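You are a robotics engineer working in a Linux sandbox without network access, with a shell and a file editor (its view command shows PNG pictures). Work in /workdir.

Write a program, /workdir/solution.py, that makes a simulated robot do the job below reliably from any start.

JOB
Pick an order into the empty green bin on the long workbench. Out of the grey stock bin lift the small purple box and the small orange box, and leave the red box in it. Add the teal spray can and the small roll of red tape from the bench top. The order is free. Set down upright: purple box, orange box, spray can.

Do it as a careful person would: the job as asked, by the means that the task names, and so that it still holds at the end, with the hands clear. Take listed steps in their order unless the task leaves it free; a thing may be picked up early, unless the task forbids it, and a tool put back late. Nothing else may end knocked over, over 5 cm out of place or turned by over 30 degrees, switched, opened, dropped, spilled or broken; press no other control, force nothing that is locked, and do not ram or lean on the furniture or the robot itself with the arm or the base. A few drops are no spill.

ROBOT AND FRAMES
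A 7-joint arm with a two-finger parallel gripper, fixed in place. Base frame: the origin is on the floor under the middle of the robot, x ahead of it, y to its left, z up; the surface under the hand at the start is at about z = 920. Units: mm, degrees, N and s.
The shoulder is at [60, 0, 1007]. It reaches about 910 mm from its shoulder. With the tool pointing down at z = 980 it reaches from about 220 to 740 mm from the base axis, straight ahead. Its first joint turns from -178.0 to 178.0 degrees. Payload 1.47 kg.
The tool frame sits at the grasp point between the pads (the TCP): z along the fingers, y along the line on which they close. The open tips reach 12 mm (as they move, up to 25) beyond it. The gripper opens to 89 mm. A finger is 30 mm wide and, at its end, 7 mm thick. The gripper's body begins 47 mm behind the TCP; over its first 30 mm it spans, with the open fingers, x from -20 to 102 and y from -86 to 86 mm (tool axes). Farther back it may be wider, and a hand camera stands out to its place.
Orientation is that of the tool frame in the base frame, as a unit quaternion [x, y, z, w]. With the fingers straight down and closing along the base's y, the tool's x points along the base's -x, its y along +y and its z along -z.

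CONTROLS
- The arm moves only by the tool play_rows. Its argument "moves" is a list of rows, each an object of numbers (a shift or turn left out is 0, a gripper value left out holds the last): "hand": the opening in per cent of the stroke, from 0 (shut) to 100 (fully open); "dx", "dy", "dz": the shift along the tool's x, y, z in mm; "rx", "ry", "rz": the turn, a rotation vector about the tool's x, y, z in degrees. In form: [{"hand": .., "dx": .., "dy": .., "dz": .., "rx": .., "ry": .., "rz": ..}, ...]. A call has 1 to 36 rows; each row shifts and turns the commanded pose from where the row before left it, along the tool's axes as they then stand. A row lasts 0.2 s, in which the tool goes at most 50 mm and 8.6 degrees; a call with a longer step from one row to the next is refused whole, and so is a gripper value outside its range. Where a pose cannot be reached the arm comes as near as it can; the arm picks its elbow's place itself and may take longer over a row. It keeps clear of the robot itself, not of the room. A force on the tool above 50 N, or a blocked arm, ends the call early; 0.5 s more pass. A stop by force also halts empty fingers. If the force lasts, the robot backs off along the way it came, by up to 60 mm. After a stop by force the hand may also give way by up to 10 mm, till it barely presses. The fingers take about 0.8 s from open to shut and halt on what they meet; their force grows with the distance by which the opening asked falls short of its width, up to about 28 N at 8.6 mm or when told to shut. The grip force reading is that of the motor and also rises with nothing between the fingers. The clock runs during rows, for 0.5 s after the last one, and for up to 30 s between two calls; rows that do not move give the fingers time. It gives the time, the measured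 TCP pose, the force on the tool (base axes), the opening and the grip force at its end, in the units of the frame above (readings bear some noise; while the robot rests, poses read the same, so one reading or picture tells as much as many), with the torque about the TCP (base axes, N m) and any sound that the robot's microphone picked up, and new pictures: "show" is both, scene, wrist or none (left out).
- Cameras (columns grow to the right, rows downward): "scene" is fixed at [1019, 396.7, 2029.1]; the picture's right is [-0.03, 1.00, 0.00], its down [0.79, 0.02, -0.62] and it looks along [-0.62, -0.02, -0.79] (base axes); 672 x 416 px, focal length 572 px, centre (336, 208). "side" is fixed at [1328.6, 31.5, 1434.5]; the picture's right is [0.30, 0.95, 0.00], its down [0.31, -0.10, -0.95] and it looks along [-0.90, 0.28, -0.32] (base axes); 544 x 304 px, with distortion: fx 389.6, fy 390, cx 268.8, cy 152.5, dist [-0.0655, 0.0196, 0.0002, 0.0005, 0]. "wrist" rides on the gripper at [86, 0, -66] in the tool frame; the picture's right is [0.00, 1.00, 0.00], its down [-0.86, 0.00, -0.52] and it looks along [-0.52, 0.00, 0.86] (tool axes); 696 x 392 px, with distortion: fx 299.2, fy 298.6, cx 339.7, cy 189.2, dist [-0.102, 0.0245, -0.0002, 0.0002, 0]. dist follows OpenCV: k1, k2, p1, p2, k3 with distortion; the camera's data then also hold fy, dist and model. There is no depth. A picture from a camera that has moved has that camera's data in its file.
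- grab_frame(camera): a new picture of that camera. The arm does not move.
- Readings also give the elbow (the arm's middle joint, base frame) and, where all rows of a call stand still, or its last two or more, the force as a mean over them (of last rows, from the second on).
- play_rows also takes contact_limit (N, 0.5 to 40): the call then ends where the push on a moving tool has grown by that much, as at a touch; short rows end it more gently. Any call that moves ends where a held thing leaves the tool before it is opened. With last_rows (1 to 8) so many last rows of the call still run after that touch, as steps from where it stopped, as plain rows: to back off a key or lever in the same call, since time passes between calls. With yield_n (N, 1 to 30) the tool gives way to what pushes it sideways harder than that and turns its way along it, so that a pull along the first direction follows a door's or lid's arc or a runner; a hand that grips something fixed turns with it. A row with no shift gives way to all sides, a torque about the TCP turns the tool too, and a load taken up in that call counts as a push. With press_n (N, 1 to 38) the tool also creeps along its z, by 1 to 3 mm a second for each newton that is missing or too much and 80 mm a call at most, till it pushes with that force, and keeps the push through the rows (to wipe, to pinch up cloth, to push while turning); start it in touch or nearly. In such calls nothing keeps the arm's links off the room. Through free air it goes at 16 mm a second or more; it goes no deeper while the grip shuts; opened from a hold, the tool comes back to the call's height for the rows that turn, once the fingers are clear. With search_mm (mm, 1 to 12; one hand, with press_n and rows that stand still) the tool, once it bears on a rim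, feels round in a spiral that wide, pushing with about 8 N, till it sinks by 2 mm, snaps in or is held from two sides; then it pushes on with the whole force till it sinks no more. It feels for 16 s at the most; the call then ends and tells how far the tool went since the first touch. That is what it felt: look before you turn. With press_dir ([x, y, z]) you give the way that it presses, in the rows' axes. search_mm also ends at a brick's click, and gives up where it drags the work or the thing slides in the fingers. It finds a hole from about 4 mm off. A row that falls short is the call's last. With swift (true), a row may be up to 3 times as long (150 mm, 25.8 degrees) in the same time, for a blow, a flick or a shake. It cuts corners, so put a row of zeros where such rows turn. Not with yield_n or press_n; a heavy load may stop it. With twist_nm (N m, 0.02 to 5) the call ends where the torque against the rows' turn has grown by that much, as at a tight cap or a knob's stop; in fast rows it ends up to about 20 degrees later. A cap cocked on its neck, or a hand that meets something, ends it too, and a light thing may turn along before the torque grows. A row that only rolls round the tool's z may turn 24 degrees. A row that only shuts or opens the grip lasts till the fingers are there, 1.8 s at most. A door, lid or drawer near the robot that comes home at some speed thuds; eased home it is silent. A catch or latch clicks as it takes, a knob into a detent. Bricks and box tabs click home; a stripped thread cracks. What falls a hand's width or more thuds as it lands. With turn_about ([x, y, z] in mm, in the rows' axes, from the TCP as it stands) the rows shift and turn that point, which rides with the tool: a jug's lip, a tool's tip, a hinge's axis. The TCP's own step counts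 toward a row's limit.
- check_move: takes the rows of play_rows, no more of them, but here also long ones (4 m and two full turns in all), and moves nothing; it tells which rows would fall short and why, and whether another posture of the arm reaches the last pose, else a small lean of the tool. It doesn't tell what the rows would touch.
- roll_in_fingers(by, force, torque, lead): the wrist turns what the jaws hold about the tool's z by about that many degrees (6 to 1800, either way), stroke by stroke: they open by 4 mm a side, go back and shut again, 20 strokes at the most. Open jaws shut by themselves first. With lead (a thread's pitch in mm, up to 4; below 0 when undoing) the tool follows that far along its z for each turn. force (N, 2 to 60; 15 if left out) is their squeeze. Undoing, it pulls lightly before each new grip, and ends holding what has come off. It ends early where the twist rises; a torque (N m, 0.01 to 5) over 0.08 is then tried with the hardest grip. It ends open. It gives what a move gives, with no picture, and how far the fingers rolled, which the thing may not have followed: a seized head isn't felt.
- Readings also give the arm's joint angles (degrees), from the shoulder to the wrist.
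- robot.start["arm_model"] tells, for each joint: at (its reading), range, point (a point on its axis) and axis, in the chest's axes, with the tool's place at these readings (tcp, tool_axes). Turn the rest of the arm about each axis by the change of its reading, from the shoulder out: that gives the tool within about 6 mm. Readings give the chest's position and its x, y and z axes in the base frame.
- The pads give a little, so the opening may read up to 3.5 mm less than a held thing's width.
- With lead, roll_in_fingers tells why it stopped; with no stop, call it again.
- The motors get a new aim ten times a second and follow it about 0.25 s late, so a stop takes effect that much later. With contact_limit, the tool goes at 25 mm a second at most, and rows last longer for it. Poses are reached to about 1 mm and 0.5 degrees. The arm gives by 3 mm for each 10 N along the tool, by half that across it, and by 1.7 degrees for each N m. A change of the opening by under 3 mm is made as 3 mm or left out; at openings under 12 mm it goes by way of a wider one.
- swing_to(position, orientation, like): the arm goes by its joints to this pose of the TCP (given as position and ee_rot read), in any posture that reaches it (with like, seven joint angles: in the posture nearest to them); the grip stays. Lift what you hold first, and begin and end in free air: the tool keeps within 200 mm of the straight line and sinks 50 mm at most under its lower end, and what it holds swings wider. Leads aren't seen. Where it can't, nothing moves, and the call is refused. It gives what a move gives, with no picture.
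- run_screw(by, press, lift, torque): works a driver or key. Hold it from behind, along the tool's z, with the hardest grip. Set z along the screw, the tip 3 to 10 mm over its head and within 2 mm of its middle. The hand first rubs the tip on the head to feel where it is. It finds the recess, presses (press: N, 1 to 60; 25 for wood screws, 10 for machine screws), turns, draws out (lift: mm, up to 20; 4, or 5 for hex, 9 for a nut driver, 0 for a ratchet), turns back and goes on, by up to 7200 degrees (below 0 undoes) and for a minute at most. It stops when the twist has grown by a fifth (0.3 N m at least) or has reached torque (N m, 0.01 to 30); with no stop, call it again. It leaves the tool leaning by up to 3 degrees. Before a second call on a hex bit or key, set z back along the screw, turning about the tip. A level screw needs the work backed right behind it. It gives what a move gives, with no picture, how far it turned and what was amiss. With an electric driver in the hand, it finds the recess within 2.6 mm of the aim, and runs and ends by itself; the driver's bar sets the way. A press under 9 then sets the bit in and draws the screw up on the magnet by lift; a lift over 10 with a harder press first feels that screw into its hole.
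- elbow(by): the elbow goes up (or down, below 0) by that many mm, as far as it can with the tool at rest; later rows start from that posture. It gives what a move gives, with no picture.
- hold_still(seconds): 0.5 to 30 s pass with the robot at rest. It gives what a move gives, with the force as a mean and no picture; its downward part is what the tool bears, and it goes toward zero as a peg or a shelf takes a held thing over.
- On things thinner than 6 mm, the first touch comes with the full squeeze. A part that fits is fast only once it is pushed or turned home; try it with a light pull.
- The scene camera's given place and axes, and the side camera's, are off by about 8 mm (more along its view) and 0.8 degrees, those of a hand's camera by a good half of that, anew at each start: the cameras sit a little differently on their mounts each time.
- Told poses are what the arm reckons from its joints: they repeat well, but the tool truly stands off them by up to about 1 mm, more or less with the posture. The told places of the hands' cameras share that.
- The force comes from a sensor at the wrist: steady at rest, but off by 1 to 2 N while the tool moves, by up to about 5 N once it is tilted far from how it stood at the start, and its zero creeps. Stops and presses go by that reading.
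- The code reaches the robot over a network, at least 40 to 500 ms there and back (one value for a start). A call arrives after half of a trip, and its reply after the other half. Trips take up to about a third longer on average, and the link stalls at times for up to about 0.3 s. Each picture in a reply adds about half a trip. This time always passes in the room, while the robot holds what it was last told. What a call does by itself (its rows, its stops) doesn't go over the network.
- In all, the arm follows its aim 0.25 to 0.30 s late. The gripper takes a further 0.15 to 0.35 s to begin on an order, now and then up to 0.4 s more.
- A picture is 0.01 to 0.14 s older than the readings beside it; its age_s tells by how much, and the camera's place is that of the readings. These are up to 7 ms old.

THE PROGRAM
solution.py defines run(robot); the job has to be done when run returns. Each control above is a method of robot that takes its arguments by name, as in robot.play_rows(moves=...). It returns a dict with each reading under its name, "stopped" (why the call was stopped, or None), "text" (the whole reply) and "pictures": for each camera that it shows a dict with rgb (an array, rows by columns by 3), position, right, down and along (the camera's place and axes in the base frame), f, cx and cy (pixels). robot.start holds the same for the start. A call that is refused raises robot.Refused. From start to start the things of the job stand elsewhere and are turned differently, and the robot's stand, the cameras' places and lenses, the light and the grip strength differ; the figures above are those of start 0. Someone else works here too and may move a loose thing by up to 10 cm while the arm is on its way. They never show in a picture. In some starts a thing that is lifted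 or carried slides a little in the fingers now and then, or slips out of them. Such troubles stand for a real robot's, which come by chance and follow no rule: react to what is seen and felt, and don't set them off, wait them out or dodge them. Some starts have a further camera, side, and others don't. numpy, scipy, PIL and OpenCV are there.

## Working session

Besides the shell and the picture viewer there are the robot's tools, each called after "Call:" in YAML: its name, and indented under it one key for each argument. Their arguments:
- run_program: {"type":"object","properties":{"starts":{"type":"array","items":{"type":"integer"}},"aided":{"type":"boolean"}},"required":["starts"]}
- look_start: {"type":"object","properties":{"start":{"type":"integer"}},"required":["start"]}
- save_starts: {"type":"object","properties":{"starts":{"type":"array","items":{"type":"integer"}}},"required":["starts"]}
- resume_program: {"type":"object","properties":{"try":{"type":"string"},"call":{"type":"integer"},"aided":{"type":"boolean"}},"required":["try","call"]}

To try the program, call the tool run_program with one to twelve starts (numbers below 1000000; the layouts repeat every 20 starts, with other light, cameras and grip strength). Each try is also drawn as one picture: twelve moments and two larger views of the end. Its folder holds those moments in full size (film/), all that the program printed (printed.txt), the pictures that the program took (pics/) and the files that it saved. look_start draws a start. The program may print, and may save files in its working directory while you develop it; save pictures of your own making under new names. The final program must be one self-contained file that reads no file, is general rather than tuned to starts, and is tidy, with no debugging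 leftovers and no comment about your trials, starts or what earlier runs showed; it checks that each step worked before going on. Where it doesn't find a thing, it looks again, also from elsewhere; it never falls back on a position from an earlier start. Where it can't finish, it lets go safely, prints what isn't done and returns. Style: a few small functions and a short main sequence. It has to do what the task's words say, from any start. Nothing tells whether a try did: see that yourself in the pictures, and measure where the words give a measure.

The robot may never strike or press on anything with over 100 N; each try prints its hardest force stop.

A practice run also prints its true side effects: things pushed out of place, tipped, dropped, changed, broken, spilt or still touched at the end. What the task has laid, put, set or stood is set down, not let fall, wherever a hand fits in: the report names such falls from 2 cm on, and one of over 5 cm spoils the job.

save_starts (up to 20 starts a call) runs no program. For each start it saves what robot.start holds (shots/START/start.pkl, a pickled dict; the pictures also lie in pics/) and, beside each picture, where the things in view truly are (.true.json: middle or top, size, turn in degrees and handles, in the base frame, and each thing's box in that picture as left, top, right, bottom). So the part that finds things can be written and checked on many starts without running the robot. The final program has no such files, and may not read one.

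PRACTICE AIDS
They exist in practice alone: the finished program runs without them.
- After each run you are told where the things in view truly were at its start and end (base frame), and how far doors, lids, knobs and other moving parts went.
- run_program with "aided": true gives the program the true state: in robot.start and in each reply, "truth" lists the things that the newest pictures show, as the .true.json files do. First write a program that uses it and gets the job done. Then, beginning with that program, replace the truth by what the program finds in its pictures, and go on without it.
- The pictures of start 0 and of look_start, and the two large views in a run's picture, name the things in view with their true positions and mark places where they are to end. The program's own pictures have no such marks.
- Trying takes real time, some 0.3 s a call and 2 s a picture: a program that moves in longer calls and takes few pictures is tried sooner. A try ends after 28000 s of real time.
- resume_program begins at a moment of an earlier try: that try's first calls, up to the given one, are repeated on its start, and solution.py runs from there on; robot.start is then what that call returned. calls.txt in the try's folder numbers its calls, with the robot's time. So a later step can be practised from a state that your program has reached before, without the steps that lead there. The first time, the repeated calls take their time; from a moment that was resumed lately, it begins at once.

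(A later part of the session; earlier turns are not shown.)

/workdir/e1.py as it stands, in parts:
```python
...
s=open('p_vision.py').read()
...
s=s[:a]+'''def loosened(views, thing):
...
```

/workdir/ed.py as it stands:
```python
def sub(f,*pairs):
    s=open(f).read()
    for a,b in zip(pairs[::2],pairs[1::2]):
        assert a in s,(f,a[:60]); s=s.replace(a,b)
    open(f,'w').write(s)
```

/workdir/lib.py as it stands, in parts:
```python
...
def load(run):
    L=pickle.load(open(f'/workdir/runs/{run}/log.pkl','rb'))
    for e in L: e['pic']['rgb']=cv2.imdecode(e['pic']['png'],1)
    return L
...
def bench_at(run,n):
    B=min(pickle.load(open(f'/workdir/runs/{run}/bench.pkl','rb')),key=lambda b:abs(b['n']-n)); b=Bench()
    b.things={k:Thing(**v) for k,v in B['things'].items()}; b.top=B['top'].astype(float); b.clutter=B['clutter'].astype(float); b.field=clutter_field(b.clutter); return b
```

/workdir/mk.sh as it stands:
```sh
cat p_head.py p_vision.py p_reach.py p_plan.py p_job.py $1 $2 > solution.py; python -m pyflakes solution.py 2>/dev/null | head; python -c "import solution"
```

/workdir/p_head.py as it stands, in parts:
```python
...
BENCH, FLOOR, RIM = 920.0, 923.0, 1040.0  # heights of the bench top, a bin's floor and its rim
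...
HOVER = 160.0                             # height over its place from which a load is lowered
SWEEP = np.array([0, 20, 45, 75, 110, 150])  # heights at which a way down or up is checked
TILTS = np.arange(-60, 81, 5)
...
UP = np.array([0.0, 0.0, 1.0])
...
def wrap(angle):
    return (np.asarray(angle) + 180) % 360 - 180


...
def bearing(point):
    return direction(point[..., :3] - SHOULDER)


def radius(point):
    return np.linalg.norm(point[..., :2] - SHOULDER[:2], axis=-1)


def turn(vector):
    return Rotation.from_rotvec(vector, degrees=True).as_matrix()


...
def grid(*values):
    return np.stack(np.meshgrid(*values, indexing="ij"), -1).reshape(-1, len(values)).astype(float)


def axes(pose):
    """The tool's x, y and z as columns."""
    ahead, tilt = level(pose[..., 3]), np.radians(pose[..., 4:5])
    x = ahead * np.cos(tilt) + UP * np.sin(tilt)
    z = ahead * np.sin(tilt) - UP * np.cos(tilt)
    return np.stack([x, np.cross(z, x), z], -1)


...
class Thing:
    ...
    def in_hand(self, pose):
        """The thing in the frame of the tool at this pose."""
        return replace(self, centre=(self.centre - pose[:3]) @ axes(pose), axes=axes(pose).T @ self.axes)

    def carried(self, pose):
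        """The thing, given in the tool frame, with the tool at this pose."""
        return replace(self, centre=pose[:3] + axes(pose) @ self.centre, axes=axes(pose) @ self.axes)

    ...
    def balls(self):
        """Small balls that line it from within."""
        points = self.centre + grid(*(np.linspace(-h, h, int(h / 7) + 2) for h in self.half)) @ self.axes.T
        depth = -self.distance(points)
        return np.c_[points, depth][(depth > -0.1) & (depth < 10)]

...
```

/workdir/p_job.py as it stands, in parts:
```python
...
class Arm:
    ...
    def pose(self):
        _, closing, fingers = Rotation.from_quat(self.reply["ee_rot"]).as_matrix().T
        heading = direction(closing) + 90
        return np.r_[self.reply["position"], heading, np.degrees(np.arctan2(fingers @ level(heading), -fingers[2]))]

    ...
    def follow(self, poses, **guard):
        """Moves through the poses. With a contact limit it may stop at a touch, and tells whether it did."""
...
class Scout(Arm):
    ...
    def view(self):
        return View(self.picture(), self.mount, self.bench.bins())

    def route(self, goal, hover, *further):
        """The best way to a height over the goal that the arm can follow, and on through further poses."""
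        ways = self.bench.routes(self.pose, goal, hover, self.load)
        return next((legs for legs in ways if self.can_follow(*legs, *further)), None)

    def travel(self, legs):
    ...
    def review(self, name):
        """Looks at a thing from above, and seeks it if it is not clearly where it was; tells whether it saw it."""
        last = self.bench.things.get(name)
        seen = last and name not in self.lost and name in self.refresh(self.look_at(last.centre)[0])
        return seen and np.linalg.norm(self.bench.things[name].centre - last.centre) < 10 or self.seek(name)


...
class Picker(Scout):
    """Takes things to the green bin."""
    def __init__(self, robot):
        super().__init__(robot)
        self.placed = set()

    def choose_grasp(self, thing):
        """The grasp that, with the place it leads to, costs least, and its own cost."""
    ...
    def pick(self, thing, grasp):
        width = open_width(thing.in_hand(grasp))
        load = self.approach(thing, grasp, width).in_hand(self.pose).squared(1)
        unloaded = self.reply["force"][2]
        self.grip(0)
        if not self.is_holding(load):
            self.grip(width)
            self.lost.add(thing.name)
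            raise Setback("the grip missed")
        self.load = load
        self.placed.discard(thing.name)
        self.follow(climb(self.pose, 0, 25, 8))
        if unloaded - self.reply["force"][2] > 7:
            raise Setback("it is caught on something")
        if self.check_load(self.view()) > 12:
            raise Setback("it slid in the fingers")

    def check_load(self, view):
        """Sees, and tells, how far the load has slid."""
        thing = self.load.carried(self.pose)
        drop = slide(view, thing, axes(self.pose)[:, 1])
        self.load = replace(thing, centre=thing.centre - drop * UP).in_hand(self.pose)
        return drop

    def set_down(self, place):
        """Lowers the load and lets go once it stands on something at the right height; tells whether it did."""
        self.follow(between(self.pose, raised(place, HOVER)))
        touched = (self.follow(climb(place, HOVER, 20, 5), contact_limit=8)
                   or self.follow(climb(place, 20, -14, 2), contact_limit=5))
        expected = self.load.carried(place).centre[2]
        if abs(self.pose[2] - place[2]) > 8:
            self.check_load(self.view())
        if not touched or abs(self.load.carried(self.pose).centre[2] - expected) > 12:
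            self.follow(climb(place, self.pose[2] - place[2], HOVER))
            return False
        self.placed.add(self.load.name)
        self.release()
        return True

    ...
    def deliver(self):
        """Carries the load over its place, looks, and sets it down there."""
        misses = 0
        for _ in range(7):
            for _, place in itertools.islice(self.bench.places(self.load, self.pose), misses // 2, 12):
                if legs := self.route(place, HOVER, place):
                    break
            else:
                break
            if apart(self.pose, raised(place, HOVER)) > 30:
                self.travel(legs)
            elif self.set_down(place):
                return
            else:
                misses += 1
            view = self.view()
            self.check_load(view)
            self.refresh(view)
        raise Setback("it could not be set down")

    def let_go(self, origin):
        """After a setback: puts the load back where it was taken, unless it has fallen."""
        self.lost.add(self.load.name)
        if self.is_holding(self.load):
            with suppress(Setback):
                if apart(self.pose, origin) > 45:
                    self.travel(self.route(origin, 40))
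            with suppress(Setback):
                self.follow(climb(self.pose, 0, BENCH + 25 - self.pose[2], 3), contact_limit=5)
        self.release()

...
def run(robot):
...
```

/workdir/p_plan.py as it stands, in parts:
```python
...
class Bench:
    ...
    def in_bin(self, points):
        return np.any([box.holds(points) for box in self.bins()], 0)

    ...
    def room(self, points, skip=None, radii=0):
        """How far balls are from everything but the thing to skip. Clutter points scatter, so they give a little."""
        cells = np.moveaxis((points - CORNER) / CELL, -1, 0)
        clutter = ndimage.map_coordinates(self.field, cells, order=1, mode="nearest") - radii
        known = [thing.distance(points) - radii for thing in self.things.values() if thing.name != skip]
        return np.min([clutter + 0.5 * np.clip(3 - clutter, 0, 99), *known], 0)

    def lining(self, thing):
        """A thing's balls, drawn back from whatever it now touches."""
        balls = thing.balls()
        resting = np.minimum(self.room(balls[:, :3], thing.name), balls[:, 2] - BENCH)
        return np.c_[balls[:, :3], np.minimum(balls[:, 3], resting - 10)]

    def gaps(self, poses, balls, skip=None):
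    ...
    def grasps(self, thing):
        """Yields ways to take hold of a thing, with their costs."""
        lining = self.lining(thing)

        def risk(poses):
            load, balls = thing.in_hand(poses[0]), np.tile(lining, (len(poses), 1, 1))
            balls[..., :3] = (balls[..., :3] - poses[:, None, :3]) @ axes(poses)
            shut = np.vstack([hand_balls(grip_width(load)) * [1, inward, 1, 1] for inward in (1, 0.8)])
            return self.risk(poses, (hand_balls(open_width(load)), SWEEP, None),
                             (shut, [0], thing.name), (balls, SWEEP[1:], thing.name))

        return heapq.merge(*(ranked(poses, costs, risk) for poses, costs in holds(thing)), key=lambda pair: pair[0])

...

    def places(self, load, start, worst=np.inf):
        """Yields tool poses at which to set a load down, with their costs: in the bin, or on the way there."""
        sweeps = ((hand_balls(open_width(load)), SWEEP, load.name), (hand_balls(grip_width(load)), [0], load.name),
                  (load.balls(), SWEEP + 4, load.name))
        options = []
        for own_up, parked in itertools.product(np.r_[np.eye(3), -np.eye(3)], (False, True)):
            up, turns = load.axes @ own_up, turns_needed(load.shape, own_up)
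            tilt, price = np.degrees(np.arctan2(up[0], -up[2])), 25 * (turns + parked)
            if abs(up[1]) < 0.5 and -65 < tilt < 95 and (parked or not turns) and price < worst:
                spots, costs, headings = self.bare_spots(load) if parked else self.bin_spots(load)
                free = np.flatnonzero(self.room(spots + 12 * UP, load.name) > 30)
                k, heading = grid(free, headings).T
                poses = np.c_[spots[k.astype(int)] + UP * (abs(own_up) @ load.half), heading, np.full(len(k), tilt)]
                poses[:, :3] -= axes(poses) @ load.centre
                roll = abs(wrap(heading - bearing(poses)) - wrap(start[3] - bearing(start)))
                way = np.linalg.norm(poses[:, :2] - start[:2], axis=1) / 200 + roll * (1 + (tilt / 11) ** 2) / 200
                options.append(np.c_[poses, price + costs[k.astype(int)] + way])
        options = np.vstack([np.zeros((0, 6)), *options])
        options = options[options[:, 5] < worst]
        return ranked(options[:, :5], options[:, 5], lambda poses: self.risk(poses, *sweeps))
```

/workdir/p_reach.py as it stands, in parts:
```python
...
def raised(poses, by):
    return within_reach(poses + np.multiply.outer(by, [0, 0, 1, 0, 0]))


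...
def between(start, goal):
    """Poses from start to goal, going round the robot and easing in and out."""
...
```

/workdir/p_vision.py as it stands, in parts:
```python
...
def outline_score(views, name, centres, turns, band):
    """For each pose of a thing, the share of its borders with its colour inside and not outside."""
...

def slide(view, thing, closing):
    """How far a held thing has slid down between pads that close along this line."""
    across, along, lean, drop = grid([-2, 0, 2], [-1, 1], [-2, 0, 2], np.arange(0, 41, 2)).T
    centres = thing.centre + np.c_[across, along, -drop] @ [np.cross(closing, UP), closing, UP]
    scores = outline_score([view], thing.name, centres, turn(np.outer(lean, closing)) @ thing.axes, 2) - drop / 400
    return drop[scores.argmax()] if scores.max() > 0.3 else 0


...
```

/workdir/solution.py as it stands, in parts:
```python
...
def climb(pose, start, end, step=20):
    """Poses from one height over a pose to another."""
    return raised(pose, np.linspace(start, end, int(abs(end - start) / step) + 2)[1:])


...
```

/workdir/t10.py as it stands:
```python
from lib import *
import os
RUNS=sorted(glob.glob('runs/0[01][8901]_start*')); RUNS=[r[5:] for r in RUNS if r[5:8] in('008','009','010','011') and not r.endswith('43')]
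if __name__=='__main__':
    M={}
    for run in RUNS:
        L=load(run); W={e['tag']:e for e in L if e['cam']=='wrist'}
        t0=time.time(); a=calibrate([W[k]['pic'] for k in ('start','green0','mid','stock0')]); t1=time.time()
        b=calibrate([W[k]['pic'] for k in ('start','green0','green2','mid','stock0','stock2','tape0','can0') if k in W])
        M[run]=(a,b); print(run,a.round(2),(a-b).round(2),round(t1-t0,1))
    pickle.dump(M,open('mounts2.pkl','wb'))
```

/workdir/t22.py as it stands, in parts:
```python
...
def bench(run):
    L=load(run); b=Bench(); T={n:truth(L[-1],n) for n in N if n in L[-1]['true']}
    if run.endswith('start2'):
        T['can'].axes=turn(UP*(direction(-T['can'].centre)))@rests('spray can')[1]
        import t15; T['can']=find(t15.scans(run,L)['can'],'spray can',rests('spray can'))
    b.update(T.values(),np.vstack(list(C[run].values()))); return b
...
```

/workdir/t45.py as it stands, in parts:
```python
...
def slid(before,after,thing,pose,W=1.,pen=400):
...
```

View /workdir/v/s.png

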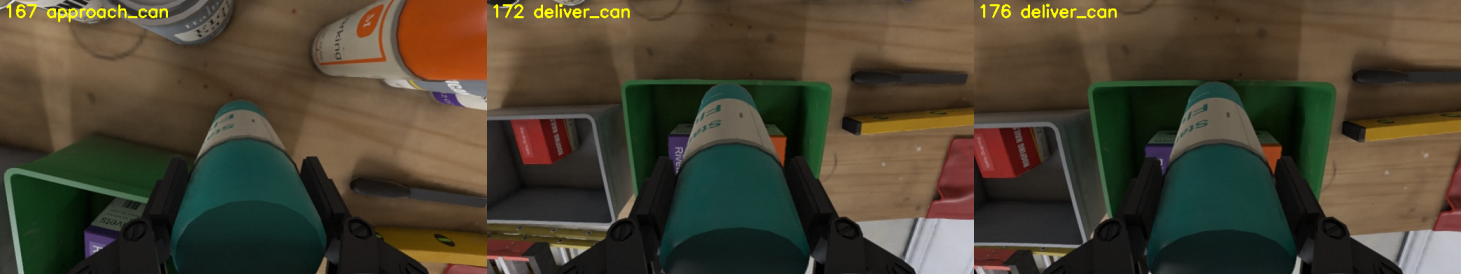

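```bash
cd /workdir; export OMP_NUM_THREADS=1; cat t22.py
python - <<'E'
from ed import sub
sub('p_head.py','SWEEP = np.array([0, 20, 45, 75, 110, 150])  # heights','SWEEP = np.arange(0, 151, 24)             # heights')
sub('p_plan.py',
"""        resting = np.minimum(self.room(balls[:, :3], thing.name), balls[:, 2] - BENCH)
        return np.c_[balls[:, :3], np.minimum(balls[:, 3], resting - 10)]
""","""        return np.c_[balls[:, :3], np.minimum(balls[:, 3], self.room(balls[:, :3], thing.name) - 10)]
""",
"""    def places(self, load, start, worst=np.inf):
""","""    def places(self, load, start, worst=np.inf, bin_allowed=True):
""",
"""(parked or not turns) and price < worst:""","""(parked or bin_allowed and not turns) and price < worst:""")
sub('p_vision.py',
'''def slide(view, thing, closing):
    """How far a held thing has slid down between pads that close along this line."""
    across, along, lean, drop = grid([-2, 0, 2], [-1, 1], [-2, 0, 2], np.arange(0, 41, 2)).T
    centres = thing.centre + np.c_[across, along, -drop] @ [np.cross(closing, UP), closing, UP]
    scores = outline_score([view], thing.name, centres, turn(np.outer(lean, closing)) @ thing.axes, 2) - drop / 400
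    return''',
'''def slide(view, thing, pose):
    """How far a thing has slid down between the pads of the tool at this pose; it may have swung as well."""
    across, along, swing, drop = grid([-2, 0, 2], [-1, 1], np.arange(-12, 13, 3), np.arange(0, 41, 2)).T
    closing = axes(pose)[:, 1]
    turns, shifts = turn(np.outer(swing, closing)), np.c_[across, along, -drop] @ [np.cross(closing, UP), closing, UP]
    centres = pose[:3] + turns @ (thing.centre - pose[:3]) + shifts
    scores = outline_score([view], thing.name, centres, turns @ thing.axes, 2) - drop / 400 - abs(swing) / 100
    return''')
sub('p_job.py',
"""        self.placed = set()
""","""        self.placed, self.as_gripped = set(), None
""",
"""        self.load = load
""","""        self.load = self.as_gripped = load
""",
'''        """Sees, and tells, how far the load has slid."""
        thing = self.load.carried(self.pose)
        drop = slide(view, thing, axes(self.pose)[:, 1])
''','''        """Sees, and tells, how far the load has slid since it was gripped."""
        thing = self.as_gripped.carried(self.pose)
        drop = slide(view, thing, self.pose)
''',
'''        """Lowers the load and lets go once it stands on something at the right height; tells whether it did."""''',
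'''        """Lowers the load and lets go if it touches down as low as it should; tells whether it did."""''',
"""climb(place, 20, -14, 2), contact_limit=5))
        expected = self.load.carried(place).centre[2]
        if abs(self.pose[2] - place[2]) > 8:
            self.check_load(self.view())
        if not touched or abs(self.load.carried(self.pose).centre[2] - expected) > 12:
""","""climb(place, 20, -40, 2), contact_limit=5))
        expected = self.load.carried(place).centre
        if self.pose[2] > place[2] + 8:
            self.check_load(self.view())
        early = self.load.carried(self.pose).centre[2] - expected[2]
        if not touched or early > (12 if self.bench.in_bin(expected) else 35):
""",
'''        """Carries the load over its place, looks, and sets it down there."""
        misses = 0
        for _ in range(7):
            for _, place in itertools.islice(self.bench.places(self.load, self.pose), misses // 2, 12):
''','''        """Carries the load over its place, looks, and sets it down there; after two misses, on the bench top."""
        misses = 0
        for _ in range(8):
            for _, place in itertools.islice(self.bench.places(self.load, self.pose, bin_allowed=misses < 2), 12):
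''',
"""            elif self.set_down(place):
                return
""","""            elif self.set_down(place):
                if misses:
                    self.review("green bin")
                return
""",
"""                    self.travel(self.route(origin, 40))
""","""                    self.travel(self.route(origin, HOVER))
                    self.follow(climb(origin, HOVER, 40, 5), contact_limit=8)
""")
E
sh mk.sh d_spy.py; awk 'length>120{print FILENAME": "FNR": "$0}' p_*.py; cp solution.py /tmp/dev.py; cp sol_029.py solution.py; time python t22.py 2>&1 | cut -c1-200
```

```text
from t10 import *
from multiprocessing import Pool
C=pickle.load(open('clouds.pkl','rb'))
def bench(run):
    L=load(run); b=Bench(); T={n:truth(L[-1],n) for n in N if n in L[-1]['true']}
    if run.endswith('start2'):
        T['can'].axes=turn(UP*(direction(-T['can'].centre)))@rests('spray can')[1]
        import t15; T['can']=find(t15.scans(run,L)['can'],'spray can',rests('spray can'))
    b.update(T.values(),np.vstack(list(C[run].values()))); return b
def job(run):
    b=bench(run); out=[run]
    class P(Picker):
        def __init__(s): s.bench=b
        pose=np.array([300,300,1350,45,30.])
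        load=None
        def can_follow(s,*a): return True
    for n in ORDER:
        if n not in b.things: continue
        t=b.things[n]; t0=time.time(); g,_=P().choose_grasp(t); t1=time.time()
        if g is None: out.append(f'  {n} NO GRASP {t1-t0:.1f}s'); continue
        ld=t.in_hand(g); c,p=next(b.places(ld,g)); t2=time.time(); r=next(b.routes(raised(g,25),p,HOVER,ld),None); t3=time.time()
        gap=min(b.gaps(raised(g[None],h),hand_balls(open_width(ld)))[0] for h in SWEEP)
        new=ld.carried(p); b.update([new])
        out.append(f'  {n[:6]:6} r{radius(g):.0f} dep {t.centre[2]+t.height/2-g[2]:.0f} roll {wrap(g[3]-bearing(g)):.0f} tilt {g[4]:.0f} gap {gap:.0f} | c {c:.1f} uv {b.things["green bin"].local(new.centre)[:2].round()} roll {wrap(p[3]-bearing(p)):.0f} tilt {p[4]:.0f} st {stretch(p):.0f} H {r and r[1][-1,2]-p[2]+FLOOR:.0f} t {t1-t0:.1f} {t2-t1:.1f} {t3-t2:.1f}')
    return '\n'.join(out)
if __name__=='__main__':
    with Pool() as p: print('\n'.join(p.map(job,[r for r in RUNS if len(sys.argv)<2 or r.split('start')[1] in sys.argv[1:]],1)))
008_start2
  tape   r364 dep -4 roll -6 tilt 0 gap 7 | c 2.0 uv [-28.  -0.] roll -2 tilt 0 st 341 H 1095 t 0.5 0.1 0.1
  purple r497 dep 8 roll -40 tilt 0 gap 6 | c 4.4 uv [-36.  70.] roll 18 tilt 0 st 347 H 1095 t 1.2 0.1 0.1
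  orange r597 dep 8 roll -51 tilt 0 gap 6 | c 6.3 uv [-36. -70.] roll 37 tilt 0 st 397 H 1095 t 1.4 0.1 0.1
  spray can NO GRASP 0.6s
008_start6
  tape   r481 dep -4 roll -72 tilt 0 gap 6 | c 2.0 uv [28.  0.] roll -9 tilt 0 st 318 H 1095 t 0.8 0.1 0.1
  purple r507 dep 5 roll -32 tilt 0 gap 7 | c 2.6 uv [ 36. -70.] roll 9 tilt 0 st 336 H 1095 t 1.0 0.1 0.1
  orange r594 dep 8 roll -44 tilt 0 gap 6 | c 5.4 uv [36. 70.] roll 32 tilt 0 st 370 H 1095 t 1.2 0.1 0.1
  spray  r892 dep 2 roll -6 tilt 75 gap 6 | c 19.5 uv [-56.  14.] roll 34 tilt 75 st 232 H 1170 t 0.3 0.1 0.0
009_start41
  tape   r431 dep -4 roll 90 tilt 0 gap 7 | c 2.6 uv [28.  0.] roll 0 tilt 0 st 448 H 1095 t 1.0 0.1 0.1
  purple r507 dep 5 roll -32 tilt 0 gap 7 | c 1.9 uv [ 36. -70.] roll -8 tilt 0 st 472 H 1095 t 1.0 0.1 0.1
  orange r594 dep 8 roll -44 tilt 0 gap 6 | c 4.4 uv [36. 70.] roll 8 tilt 0 st 470 H 1095 t 1.0 0.1 0.1
  spray  r679 dep 32 roll 0 tilt 20 gap 7 | c 0.7 uv [-48.   0.] roll 0 tilt 20 st 497 H 1095 t 0.5 0.1 0.0
009_start45
  tape   r237 dep -4 roll 0 tilt 0 gap 7 | c 2.2 uv [24.  0.] roll -1 tilt 0 st 368 H 1095 t 0.7 0.1 0.1
  purple r427 dep 8 roll -33 tilt 0 gap 6 | c 4.7 uv [ 36. -70.] roll 37 tilt 0 st 356 H 1095 t 1.3 0.1 0.1
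  orange r516 dep 8 roll -46 tilt 0 gap 6 | c 6.5 uv [36. 70.] roll 52 tilt 0 st 434 H 1170 t 1.6 0.1 0.1
  spray  r583 dep 35 roll 0 tilt 0 gap 7 | c 1.7 uv [-48.  -0.] roll 8 tilt 0 st 496 H 1095 t 0.5 0.1 0.0
009_start49
  tape   r450 dep -4 roll -84 tilt 0 gap 7 | c 1.9 uv [-28.   0.] roll -11 tilt 0 st 317 H 1095 t 0.8 0.1 0.1
  purple r466 dep 8 roll -36 tilt 0 gap 6 | c 3.4 uv [-36.  70.] roll 8 tilt 0 st 334 H 1095 t 1.0 0.1 0.1
  orange r560 dep 5 roll -48 tilt 0 gap 7 | c 4.4 uv [-36. -70.] roll 31 tilt 0 st 370 H 1095 t 1.2 0.1 0.1
  spray  r559 dep 35 roll 0 tilt 0 gap 7 | c 0.8 uv [48. -0.] roll 1 tilt 0 st 465 H 1095 t 0.4 0.1 0.0
010_start51
  tape   r400 dep -4 roll -30 tilt 0 gap 7 | c 2.3 uv [28.  0.] roll -10 tilt 0 st 334 H 1095 t 0.7 0.1 0.1
  purple r567 dep 8 roll -41 tilt 0 gap 6 | c 4.2 uv [ 36. -70.] roll 9 tilt 0 st 349 H 1095 t 1.0 0.1 0.1
  orange r668 dep 5 roll -50 tilt 15 gap 6 | c 6.4 uv [36. 70.] roll 30 tilt 15 st 331 H 1095 t 1.0 0.1 0.1
  spray  r635 dep 35 roll 0 tilt 5 gap 7 | c 1.5 uv [-48.  -0.] roll 1 tilt 5 st 459 H 1095 t 0.4 0.1 0.0
010_start52
  tape   r372 dep -4 roll -30 tilt 0 gap 7 | c 1.8 uv [28. -0.] roll 4 tilt 0 st 383 H 1095 t 0.6 0.1 0.1
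  purple r535 dep 8 roll -37 tilt 0 gap 6 | c 3.2 uv [ 36. -70.] roll -6 tilt 0 st 406 H 1095 t 1.0 0.1 0.1
  orange r629 dep 8 roll -47 tilt 5 gap 6 | c 5.0 uv [36. 70.] roll 14 tilt 5 st 393 H 1095 t 0.9 0.1 0.1
  spray  r653 dep 35 roll 0 tilt 10 gap 7 | c 1.1 uv [-48.   0.] roll 3 tilt 10 st 482 H 1095 t 0.2 0.1 0.0
010_start53
  tape   r470 dep -4 roll -48 tilt 0 gap 7 | c 2.5 uv [-28.   0.] roll 13 tilt 0 st 385 H 1095 t 0.7 0.1 0.1
  purple r507 dep 5 roll -32 tilt 0 gap 7 | c 3.8 uv [-36.  70.] roll 35 tilt 0 st 376 H 1095 t 1.0 0.1 0.1
  orange r594 dep 8 roll -44 tilt 0 gap 6 | c 6.4 uv [-36. -70.] roll 50 tilt 0 st 451 H 1145 t 1.3 0.1 0.1
  spray  r625 dep 35 roll 0 tilt 5 gap 7 | c 1.9 uv [48.  0.] roll 6 tilt 5 st 493 H 1095 t 0.4 0.1 0.0
010_start55
  tape   r311 dep -4 roll -6 tilt 0 gap 7 | c 2.8 uv [24.  0.] roll -50 tilt 0 st 469 H 1095 t 0.6 0.1 0.1
  purple r482 dep 8 roll -28 tilt 0 gap 6 | c 4.9 uv [36. 70.] roll 83 tilt 0 st 434 H 1095 t 1.7 0.2 0.1
  orange r561 dep 5 roll -40 tilt 0 gap 7 | c 4.7 uv [ 36. -70.] roll -95 tilt 0 st 557 H 1095 t 1.3 0.1 0.1
  spray  r805 dep 26 roll 0 tilt 45 gap 7 | c 2.5 uv [-52.  -0.] roll 4 tilt 45 st 349 H 1095 t 1.1 0.1 0.0
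010_start57
  tape   r424 dep -4 roll 6 tilt 0 gap 7 | c 2.5 uv [24. -0.] roll 34 tilt 0 st 380 H 1095 t 0.6 0.1 0.1
  purple r567 dep 8 roll -41 tilt 0 gap 6 | c 5.0 uv [36. 70.] roll -98 tilt 0 st 465 H 1095 t 1.7 0.2 0.1
  orange r668 dep 5 roll -50 tilt 15 gap 6 | c 6.2 uv [ 36. -70.] roll -101 tilt 15 st 367 H 1095 t 1.2 0.1 0.1
  spray  r653 dep 35 roll 0 tilt 15 gap 7 | c 1.6 uv [-48.  -0.] roll 10 tilt 15 st 417 H 1095 t 0.4 0.1 0.0
011_start40
  tape   r626 dep -4 roll -72 tilt 0 gap 6 | c 2.3 uv [28. -0.] roll -18 tilt 0 st 348 H 1095 t 1.0 0.1 0.1
  purple r606 dep 8 roll -38 tilt 0 gap 6 | c 3.4 uv [ 36. -70.] roll 1 tilt 0 st 368 H 1095 t 0.9 0.1 0.1
  orange r700 dep 2 roll -47 tilt 25 gap 7 | c 6.7 uv [36. 70.] roll 22 tilt 25 st 292 H 1095 t 1.1 0.1 0.1
  spray  r694 dep 35 roll 0 tilt 15 gap 7 | c 1.4 uv [-48.   0.] roll -5 tilt 15 st 430 H 1095 t 0.4 0.1 0.0
011_start44
  tape   r479 dep -4 roll 0 tilt 0 gap 7 | c 3.3 uv [-24.  -0.] roll -40 tilt 0 st 364 H 1095 t 0.8 0.1 0.1
  purple r567 dep 8 roll -41 tilt 0 gap 6 | c 5.0 uv [-36.  70.] roll -87 tilt 0 st 451 H 1095 t 1.7 0.2 0.1
  orange r668 dep 5 roll -50 tilt 15 gap 6 | c 6.0 uv [-36. -70.] roll -86 tilt 15 st 340 H 1095 t 1.1 0.1 0.1
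  spray  r626 dep 35 roll 0 tilt 10 gap 7 | c 1.4 uv [48.  0.] roll 0 tilt 10 st 421 H 1095 t 0.4 0.1 0.0
011_start47
  tape   r587 dep -4 roll 0 tilt 0 gap 7 | c 1.9 uv [-28.  -0.] roll 7 tilt -0 st 379 H 1095 t 0.5 0.1 0.1
  purple r606 dep 8 roll -38 tilt 0 gap 6 | c 3.6 uv [-36.  70.] roll -3 tilt 0 st 399 H 1095 t 0.9 0.1 0.1
  orange r700 dep 2 roll -47 tilt 25 gap 7 | c 6.6 uv [-36. -70.] roll 17 tilt 25 st 312 H 1095 t 1.1 0.1 0.1
  spray  r698 dep 35 roll 0 tilt 15 gap 7 | c 1.3 uv [48. -0.] roll 6 tilt 15 st 457 H 1095 t 0.4 0.1 0.0
011_start48
  tape   r385 dep -4 roll -6 tilt 0 gap 7 | c 1.8 uv [-28.   0.] roll 4 tilt 0 st 521 H 1095 t 0.6 0.1 0.1
  purple r577 dep 8 roll -34 tilt 0 gap 6 | c 3.0 uv [-36.  70.] roll -3 tilt 0 st 535 H 1095 t 0.9 0.1 0.1
  orange r665 dep 5 roll -44 tilt 15 gap 7 | c 4.6 uv [-36. -70.] roll 11 tilt 15 st 479 H 1095 t 1.0 0.1 0.1
  spray  r763 dep 32 roll 0 tilt 35 gap 7 | c 1.5 uv [48. -0.] roll 3 tilt 35 st 493 H 1095 t 0.9 0.1 0.0
011_start50
  tape   r425 dep -4 roll 90 tilt 0 gap 7 | c 3.4 uv [24. -0.] roll -25 tilt 0 st 364 H 1095 t 1.1 0.1 0.1
  purple r497 dep 8 roll -40 tilt 0 gap 6 | c 4.7 uv [ 36. -70.] roll -75 tilt 0 st 446 H 1095 t 1.6 0.2 0.1
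  orange r597 dep 8 roll -51 tilt 0 gap 6 | c 5.3 uv [36. 70.] roll -68 tilt 0 st 341 H 1095 t 1.3 0.1 0.1
  spray  r636 dep 35 roll 0 tilt 5 gap 7 | c 1.4 uv [-48.  -0.] roll -1 tilt 5 st 454 H 1095 t 0.4 0.1 0.0
011_start54
  tape   r317 dep -4 roll 18 tilt 0 gap 7 | c 2.3 uv [24.  0.] roll 32 tilt 0 st 358 H 1095 t 0.7 0.1 0.1
  purple r497 dep 8 roll -40 tilt 0 gap 6 | c 5.1 uv [ 36. -70.] roll 77 tilt 0 st 336 H 1095 t 2.1 0.3 0.1
  orange r597 dep 8 roll -51 tilt 0 gap 6 | c 6.0 uv [36. 70.] roll -99 tilt 0 st 443 H 1095 t 1.6 0.2 0.1
  spray  r674 dep 35 roll 0 tilt 15 gap 7 | c 2.0 uv [-48.  -0.] roll 7 tilt 15 st 402 H 1095 t 0.6 0.1 0.1
011_start56
  tape   r252 dep -4 roll 0 tilt 0 gap 7 | c 1.6 uv [24. -0.] roll -3 tilt 0 st 349 H 1095 t 0.6 0.1 0.1
  purple r466 dep 8 roll -36 tilt 0 gap 6 | c 3.2 uv [ 36. -70.] roll 1 tilt 0 st 365 H 1095 t 1.2 0.1 0.1
  orange r560 dep 5 roll -48 tilt 0 gap 7 | c 4.0 uv [36. 70.] roll 23 tilt 0 st 390 H 1095 t 1.2 0.1 0.1
  spray  r588 dep 35 roll 0 tilt 0 gap 7 | c 1.2 uv [-48.   0.] roll -20 tilt 0 st 492 H 1095 t 0.4 0.1 0.0
011_start58
  tape   r418 dep -4 roll 90 tilt 0 gap 7 | c 2.4 uv [24. -0.] roll -22 tilt 0 st 385 H 1095 t 1.0 0.1 0.1
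  purple r535 dep 8 roll -37 tilt 0 gap 6 | c 4.5 uv [ 36. -70.] roll -72 tilt 0 st 465 H 1095 t 1.5 0.1 0.1
  orange r629 dep 8 roll -47 tilt 5 gap 6 | c 5.4 uv [36. 70.] roll -65 tilt 5 st 351 H 1095 t 1.3 0.1 0.1
  spray  r711 dep 32 roll 0 tilt 20 gap 7 | c 1.4 uv [-48.  -0.] roll 1 tilt 20 st 410 H 1095 t 0.5 0.1 0.0
011_start59
  tape   r527 dep -10 roll -90 tilt 0 gap 7 | c 2.0 uv [-28.   0.] roll -66 tilt 0 st 445 H 1095 t 1.8 0.1 0.1
  purple r606 dep 8 roll -38 tilt 0 gap 6 | c 4.8 uv [-36.  70.] roll -96 tilt 0 st 529 H 1095 t 1.5 0.2 0.1
  orange r700 dep 2 roll -47 tilt 25 gap 7 | c 7.1 uv [-20. -84.] roll -6 tilt 25 st 291 H 1095 t 1.1 0.1 0.1
  spray  r742 dep 29 roll 0 tilt 25 gap 7 | c 1.5 uv [48.  0.] roll 3 tilt 25 st 411 H 1095 t 0.9 0.1 0.0
real	0m52.547s
user	1m38.708s
sys	0m2.205s
```

```bash
cd /workdir; export OMP_NUM_THREADS=1; cat > t47.py <<'E'
from lib import *
from multiprocessing import Pool
def job(run):
    out=[]
    for B in pickle.load(open(f'runs/{run}/bench.pkl','rb'))[-1:]:
        b=bench_at(run,B['n'])
        class P(Picker):
            def __init__(s): s.bench=b
            pose=np.array([300,300,1350,45,30.]); load=None
            def can_follow(s,*a): return True
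        t=b.things['spray can']; g,c=P().choose_grasp(t)
        if g is None: continue
        ld=t.in_hand(g); hs=np.arange(10,171,4); ps=raised(g,hs)
        gaps=np.array([b.room(ld.carried(p).balls()[:,:3],t.name,ld.carried(p).balls()[:,3]).min() for p in ps])
        out.append(f'{run} L{int(run.split("start")[1])%20} r{radius(g):.0f} tilt {g[4]:.0f} roll {wrap(g[3]-bearing(g)):.0f} cost {c:.1f} drawn {radius(g)-radius(raised(g,120)):.0f} gap0 {gaps[0]:.0f} min {gaps.min():.0f} at {hs[gaps.argmin()]}')
    return '\n'.join(out)
with Pool() as p: print('\n'.join(p.map(job,sorted(d.split('/')[1] for d in glob.glob('runs/*/bench.pkl')),1)))
E
python t47.py
```

```text
021_start21 L1 r677 tilt 20 roll 0 cost 6.7 drawn 22 gap0 25 min 7 at 126
021_start22 L2 r602 tilt 0 roll 0 cost 2.4 drawn 61 gap0 95 min 89 at 110
021_start23 L3 r649 tilt 20 roll 0 cost 6.7 drawn 0 gap0 13 min 13 at 10
021_start26 L6 r890 tilt 70 roll -6 cost 35.0 drawn 34 gap0 56 min 36 at 170
021_start39 L19 r738 tilt 25 roll 0 cost 9.9 drawn 57 gap0 44 min 40 at 142
021_start43 L3 r647 tilt 20 roll 0 cost 6.7 drawn 0 gap0 12 min 12 at 10
022_start20 L0 r692 tilt 15 roll 0 cost 5.6 drawn 64 gap0 97 min 69 at 170
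022_start24 L4 r625 tilt 10 roll 0 cost 3.8 drawn 26 gap0 52 min 23 at 134
022_start25 L5 r583 tilt 0 roll 0 cost 2.4 drawn 41 gap0 79 min 79 at 10
022_start27 L7 r698 tilt 15 roll 0 cost 6.0 drawn 69 gap0 81 min 49 at 154
022_start28 L8 r768 tilt 30 roll 0 cost 11.9 drawn 58 gap0 42 min 35 at 118
022_start29 L9 r559 tilt 0 roll 0 cost 2.4 drawn 17 gap0 46 min 25 at 138
022_start30 L10 r630 tilt 5 roll 0 cost 3.2 drawn 60 gap0 39 min 13 at 130
022_start31 L11 r635 tilt 5 roll 0 cost 3.6 drawn 65 gap0 99 min 67 at 162
022_start32 L12 r652 tilt 10 roll 0 cost 3.8 drawn 53 gap0 70 min 18 at 134
022_start46 L6 r892 tilt 70 roll 0 cost 33.3 drawn 33 gap0 54 min 36 at 170


025_start23 L3 r538 tilt 0 roll 0 cost 2.4 drawn 0 gap0 5 min 5 at 10

027_start33 L13 r624 tilt 5 roll 0 cost 3.1 drawn 54 gap0 109 min 98 at 114
027_start34 L14 r674 tilt 15 roll 0 cost 4.5 drawn 46 gap0 44 min 44 at 10
027_start47 L7 r697 tilt 15 roll 0 cost 6.0 drawn 69 gap0 83 min 48 at 154
030_start201 L1 r532 tilt -5 roll -2 cost 4.8 drawn 0 gap0 87 min 87 at 10
030_start203 L3 r649 tilt 20 roll 0 cost 6.7 drawn 0 gap0 14 min 14 at 10
030_start207 L7 r695 tilt 15 roll 0 cost 5.8 drawn 67 gap0 82 min 49 at 154
```

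```bash
cd /workdir; export OMP_NUM_THREADS=1; python - <<'E'
from ed import sub
sub('p_plan.py',
'''    def lining(self, thing):
        """A thing's balls, drawn back from whatever it now touches."""
''','''    def lining(self, thing, margin=0):
        """A thing's balls, grown by a margin but drawn back from whatever it now touches."""
''',
"np.minimum(balls[:, 3], self.room(","np.minimum(balls[:, 3] + margin, self.room(",
'''        """Yields ways to take hold of a thing, with their costs."""
        lining = self.lining(thing)
''','''        """Yields ways to take hold of a thing, with their costs."""
        lining = self.lining(thing, 10)
''')
E
python t47.py | grep .; python t22.py > v/plans2.txt; grep -c . v/plans2.txt; grep "NO G\|spray\|orange" v/plans2.txt | cut -c1-100
```

```text
021_start21 L1 r677 tilt 25 roll 0 cost 9.0 drawn 0 gap0 25 min 25 at 10
021_start22 L2 r602 tilt 0 roll 0 cost 2.4 drawn 61 gap0 95 min 89 at 110
021_start23 L3 r649 tilt 20 roll 0 cost 6.7 drawn 0 gap0 13 min 13 at 10
021_start26 L6 r890 tilt 70 roll -6 cost 35.0 drawn 34 gap0 56 min 36 at 170
021_start39 L19 r738 tilt 25 roll 0 cost 9.9 drawn 57 gap0 44 min 40 at 142
021_start43 L3 r647 tilt 20 roll 0 cost 6.7 drawn 0 gap0 12 min 12 at 10
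022_start20 L0 r692 tilt 15 roll 0 cost 5.6 drawn 64 gap0 97 min 69 at 170
022_start24 L4 r625 tilt 10 roll 0 cost 3.8 drawn 26 gap0 52 min 23 at 134
022_start25 L5 r583 tilt 0 roll 0 cost 2.4 drawn 41 gap0 79 min 79 at 10
022_start27 L7 r698 tilt 15 roll 0 cost 6.0 drawn 69 gap0 81 min 49 at 154
022_start28 L8 r768 tilt 30 roll 0 cost 11.9 drawn 58 gap0 42 min 35 at 118
022_start29 L9 r559 tilt 0 roll 0 cost 2.4 drawn 17 gap0 46 min 25 at 138
022_start30 L10 r630 tilt 5 roll 0 cost 3.4 drawn 60 gap0 39 min 13 at 130
022_start31 L11 r635 tilt 5 roll 0 cost 3.6 drawn 65 gap0 99 min 67 at 162
022_start32 L12 r652 tilt 10 roll 0 cost 3.8 drawn 53 gap0 70 min 18 at 134
022_start46 L6 r892 tilt 70 roll 0 cost 33.3 drawn 33 gap0 54 min 36 at 170
025_start23 L3 r538 tilt 0 roll 0 cost 2.4 drawn 0 gap0 5 min 5 at 10
027_start33 L13 r624 tilt 5 roll 0 cost 3.1 drawn 54 gap0 109 min 98 at 114
027_start34 L14 r674 tilt 15 roll 0 cost 4.5 drawn 46 gap0 44 min 44 at 10
027_start47 L7 r697 tilt 15 roll 0 cost 6.0 drawn 69 gap0 83 min 48 at 154
030_start201 L1 r532 tilt -5 roll -2 cost 4.8 drawn 0 gap0 87 min 87 at 10
030_start203 L3 r649 tilt 20 roll 0 cost 6.7 drawn 0 gap0 14 min 14 at 10
030_start207 L7 r695 tilt 15 roll 0 cost 5.8 drawn 67 gap0 82 min 49 at 154
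95
  orange r597 dep 8 roll -51 tilt 0 gap 6 | c 6.3 uv [-36. -70.] roll 37 tilt 0 st 397 H 1095 t 1.5 
  spray can NO GRASP 0.6s
  orange r594 dep 8 roll -44 tilt 0 gap 6 | c 5.4 uv [36. 70.] roll 32 tilt 0 st 370 H 1095 t 1.3 0.
  spray  r892 dep 2 roll -6 tilt 75 gap 6 | c 19.5 uv [-56.  14.] roll 34 tilt 75 st 232 H 1170 t 0.
  orange r594 dep 8 roll -44 tilt 0 gap 6 | c 4.4 uv [36. 70.] roll 8 tilt 0 st 470 H 1095 t 1.0 0.1
  spray  r679 dep 29 roll 0 tilt 25 gap 7 | c 0.7 uv [-48.   0.] roll 0 tilt 25 st 476 H 1095 t 1.2 
  orange r516 dep 8 roll -46 tilt 0 gap 6 | c 6.5 uv [36. 70.] roll 52 tilt 0 st 434 H 1170 t 1.9 0.
  spray  r583 dep 35 roll 0 tilt 0 gap 7 | c 1.7 uv [-48.  -0.] roll 8 tilt 0 st 496 H 1095 t 0.6 0.
  orange r560 dep 5 roll -48 tilt 0 gap 7 | c 4.4 uv [-36. -70.] roll 31 tilt 0 st 370 H 1095 t 1.4 
  spray  r559 dep 35 roll 0 tilt 0 gap 7 | c 0.8 uv [48. -0.] roll 1 tilt 0 st 465 H 1095 t 0.4 0.1 
  orange r668 dep 5 roll -50 tilt 15 gap 6 | c 6.4 uv [36. 70.] roll 30 tilt 15 st 331 H 1095 t 1.2 
  spray  r635 dep 35 roll 0 tilt 5 gap 7 | c 1.5 uv [-48.  -0.] roll 1 tilt 5 st 459 H 1095 t 0.4 0.
  orange r629 dep 8 roll -47 tilt 5 gap 6 | c 5.0 uv [36. 70.] roll 14 tilt 5 st 393 H 1095 t 1.0 0.
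  spray  r653 dep 35 roll 0 tilt 10 gap 7 | c 1.1 uv [-48.   0.] roll 3 tilt 10 st 482 H 1095 t 0.2 
  orange r594 dep 8 roll -44 tilt 0 gap 6 | c 6.4 uv [-36. -70.] roll 50 tilt 0 st 451 H 1145 t 1.6 
  spray  r625 dep 35 roll 0 tilt 5 gap 7 | c 1.9 uv [48.  0.] roll 6 tilt 5 st 493 H 1095 t 0.5 0.1 
  orange r561 dep 5 roll -40 tilt 0 gap 7 | c 4.7 uv [ 36. -70.] roll -95 tilt 0 st 557 H 1095 t 1.4
  spray  r805 dep 26 roll 0 tilt 45 gap 7 | c 2.5 uv [-52.  -0.] roll 4 tilt 45 st 349 H 1095 t 1.2 
  orange r668 dep 5 roll -50 tilt 15 gap 6 | c 6.2 uv [ 36. -70.] roll -101 tilt 15 st 367 H 1095 t 
  spray  r653 dep 35 roll 0 tilt 15 gap 7 | c 1.6 uv [-48.  -0.] roll 10 tilt 15 st 417 H 1095 t 0.4
  orange r700 dep 2 roll -47 tilt 25 gap 7 | c 6.7 uv [36. 70.] roll 22 tilt 25 st 292 H 1095 t 1.1 
  spray  r694 dep 35 roll 0 tilt 15 gap 7 | c 1.4 uv [-48.   0.] roll -5 tilt 15 st 430 H 1095 t 0.4
  orange r668 dep 5 roll -50 tilt 15 gap 6 | c 6.0 uv [-36. -70.] roll -86 tilt 15 st 340 H 1095 t 1
  spray  r626 dep 35 roll 0 tilt 10 gap 7 | c 1.4 uv [48.  0.] roll 0 tilt 10 st 421 H 1095 t 0.5 0.
  orange r700 dep 2 roll -47 tilt 25 gap 7 | c 6.6 uv [-36. -70.] roll 17 tilt 25 st 312 H 1095 t 1.
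  spray  r698 dep 35 roll 0 tilt 15 gap 7 | c 1.3 uv [48. -0.] roll 6 tilt 15 st 457 H 1095 t 0.4 0.
  orange r665 dep 5 roll -44 tilt 15 gap 7 | c 4.6 uv [-36. -70.] roll 11 tilt 15 st 479 H 1095 t 1.
  spray  r763 dep 32 roll 0 tilt 35 gap 7 | c 1.5 uv [48. -0.] roll 3 tilt 35 st 493 H 1095 t 0.9 0.
  orange r597 dep 8 roll -51 tilt 0 gap 6 | c 5.3 uv [36. 70.] roll -68 tilt 0 st 341 H 1095 t 1.3 0
  spray  r636 dep 35 roll 0 tilt 10 gap 7 | c 1.4 uv [-48.  -0.] roll -1 tilt 10 st 433 H 1095 t 0.4
  orange r597 dep 8 roll -51 tilt 0 gap 6 | c 6.0 uv [36. 70.] roll -99 tilt 0 st 443 H 1095 t 1.5 0
  spray  r674 dep 35 roll 0 tilt 15 gap 7 | c 2.0 uv [-48.  -0.] roll 7 tilt 15 st 402 H 1095 t 0.5 
  orange r560 dep 5 roll -48 tilt 0 gap 7 | c 4.0 uv [36. 70.] roll 23 tilt 0 st 390 H 1095 t 1.1 0.
  spray  r588 dep 35 roll 0 tilt 0 gap 7 | c 1.2 uv [-48.   0.] roll -20 tilt 0 st 492 H 1095 t 0.4 
  orange r629 dep 8 roll -47 tilt 5 gap 6 | c 5.4 uv [36. 70.] roll -65 tilt 5 st 351 H 1095 t 1.3 0
  spray  r711 dep 32 roll 0 tilt 20 gap 7 | c 1.4 uv [-48.  -0.] roll 1 tilt 20 st 410 H 1095 t 0.7 
  orange r700 dep 2 roll -47 tilt 25 gap 7 | c 7.1 uv [-20. -84.] roll -6 tilt 25 st 291 H 1095 t 1.
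  spray  r742 dep 29 roll 0 tilt 25 gap 7 | c 1.5 uv [48.  0.] roll 3 tilt 25 st 411 H 1095 t 0.8 0.
```

```bash
cd /workdir; cat > d_exp3.py <<'E'


# dev only: the first two set-downs of the can and of the orange box count as misses
_sd=Picker.set_down; FAILS={'spray can':2,'orange box':2}
def _set_down(s,place):
    if FAILS.get(s.load.name,0)>0:
        FAILS[s.load.name]-=1; s.follow(between(s.pose,raised(place,HOVER))); return False
    return _sd(s,place)
Picker.set_down=_set_down
E
sh mk.sh d_exp3.py d_spy.py
```

```text
(no output)
```

Call:
run_program:
  starts: [201,210]
  aided: true

```text
start 201: the program ran to its end; ended at 466 s after 292 calls; force stops 0; side effects: none; picture: runs/031_start201/film.png
truly, at the start (base frame, mm): rivets box middle [170.0, 495.0, 965.0], turned -135.0 degrees; green parts bin top [428.0, 355.0, 923.0], turned -136.0 degrees; wall anchors box middle [71.0, 594.0, 965.0], turned -135.0 degrees; starting fluid spray can middle [590.0, 424.0, 1020.0], turned 26.0 degrees; electrical tape roll middle [49.0, 431.0, 929.0], turned -32.0 degrees; parts bin middle [148.0, 573.0, 980.0], turned -135.0 degrees; roofing nails box middle [184.0, 608.0, 965.0], turned -135.0 degrees
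truly, at the end (base frame, mm): rivets box middle [356.0, 381.0, 965.0], turned -136.0 degrees; green parts bin top [428.0, 355.0, 923.0], turned -136.0 degrees; wall anchors box middle [491.0, 291.0, 965.0], turned 134.0 degrees; starting fluid spray can middle [463.0, 387.0, 1023.0], turned 31.0 degrees; electrical tape roll middle [413.0, 340.0, 932.0], turned -170.0 degrees; parts bin middle [428.0, 355.0, 980.0], turned -136.0 degrees; duct tape roll middle [423.0, 706.0, 1211.0], turned -45.0 degrees; friction tape roll middle [455.0, 738.0, 1211.0], turned -45.0 degrees; marking spray can middle [746.0, 434.0, 1020.0], turned 39.0 degrees

start 210: the program ran to its end; ended at 509 s after 299 calls; force stops 0; side effects: none; picture: runs/031_start210/film.png
truly, at the start (base frame, mm): rivets box middle [99.0, 495.0, 965.0], turned -135.0 degrees; green parts bin top [381.0, 234.0, 923.0], turned 149.0 degrees; wall anchors box middle [0.0, 594.0, 965.0], turned -135.0 degrees; starting fluid spray can middle [466.0, 489.0, 1020.0], turned -24.0 degrees; electrical tape roll middle [-4.0, 420.0, 929.0], turned 139.0 degrees; parts bin middle [381.0, 234.0, 980.0], turned 149.0 degrees; duct tape roll middle [352.0, 706.0, 1211.0], turned -45.0 degrees
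truly, at the end (base frame, mm): rivets box middle [387.0, 311.0, 965.0], turned 147.0 degrees; green parts bin top [381.0, 234.0, 923.0], turned 149.0 degrees; wall anchors box middle [331.0, 157.0, 965.0], turned -121.0 degrees; starting fluid spray can middle [420.0, 208.0, 1023.0], turned -22.0 degrees; electrical tape roll middle [360.0, 245.0, 932.0], turned -36.0 degrees; parts bin middle [381.0, 234.0, 980.0], turned 149.0 degrees
truly, parts that move: first caster wheel turns from 0 (shut) to 360 (open) degrees: -0 at the start, -0 to -0 on the way, -0 at the end
```

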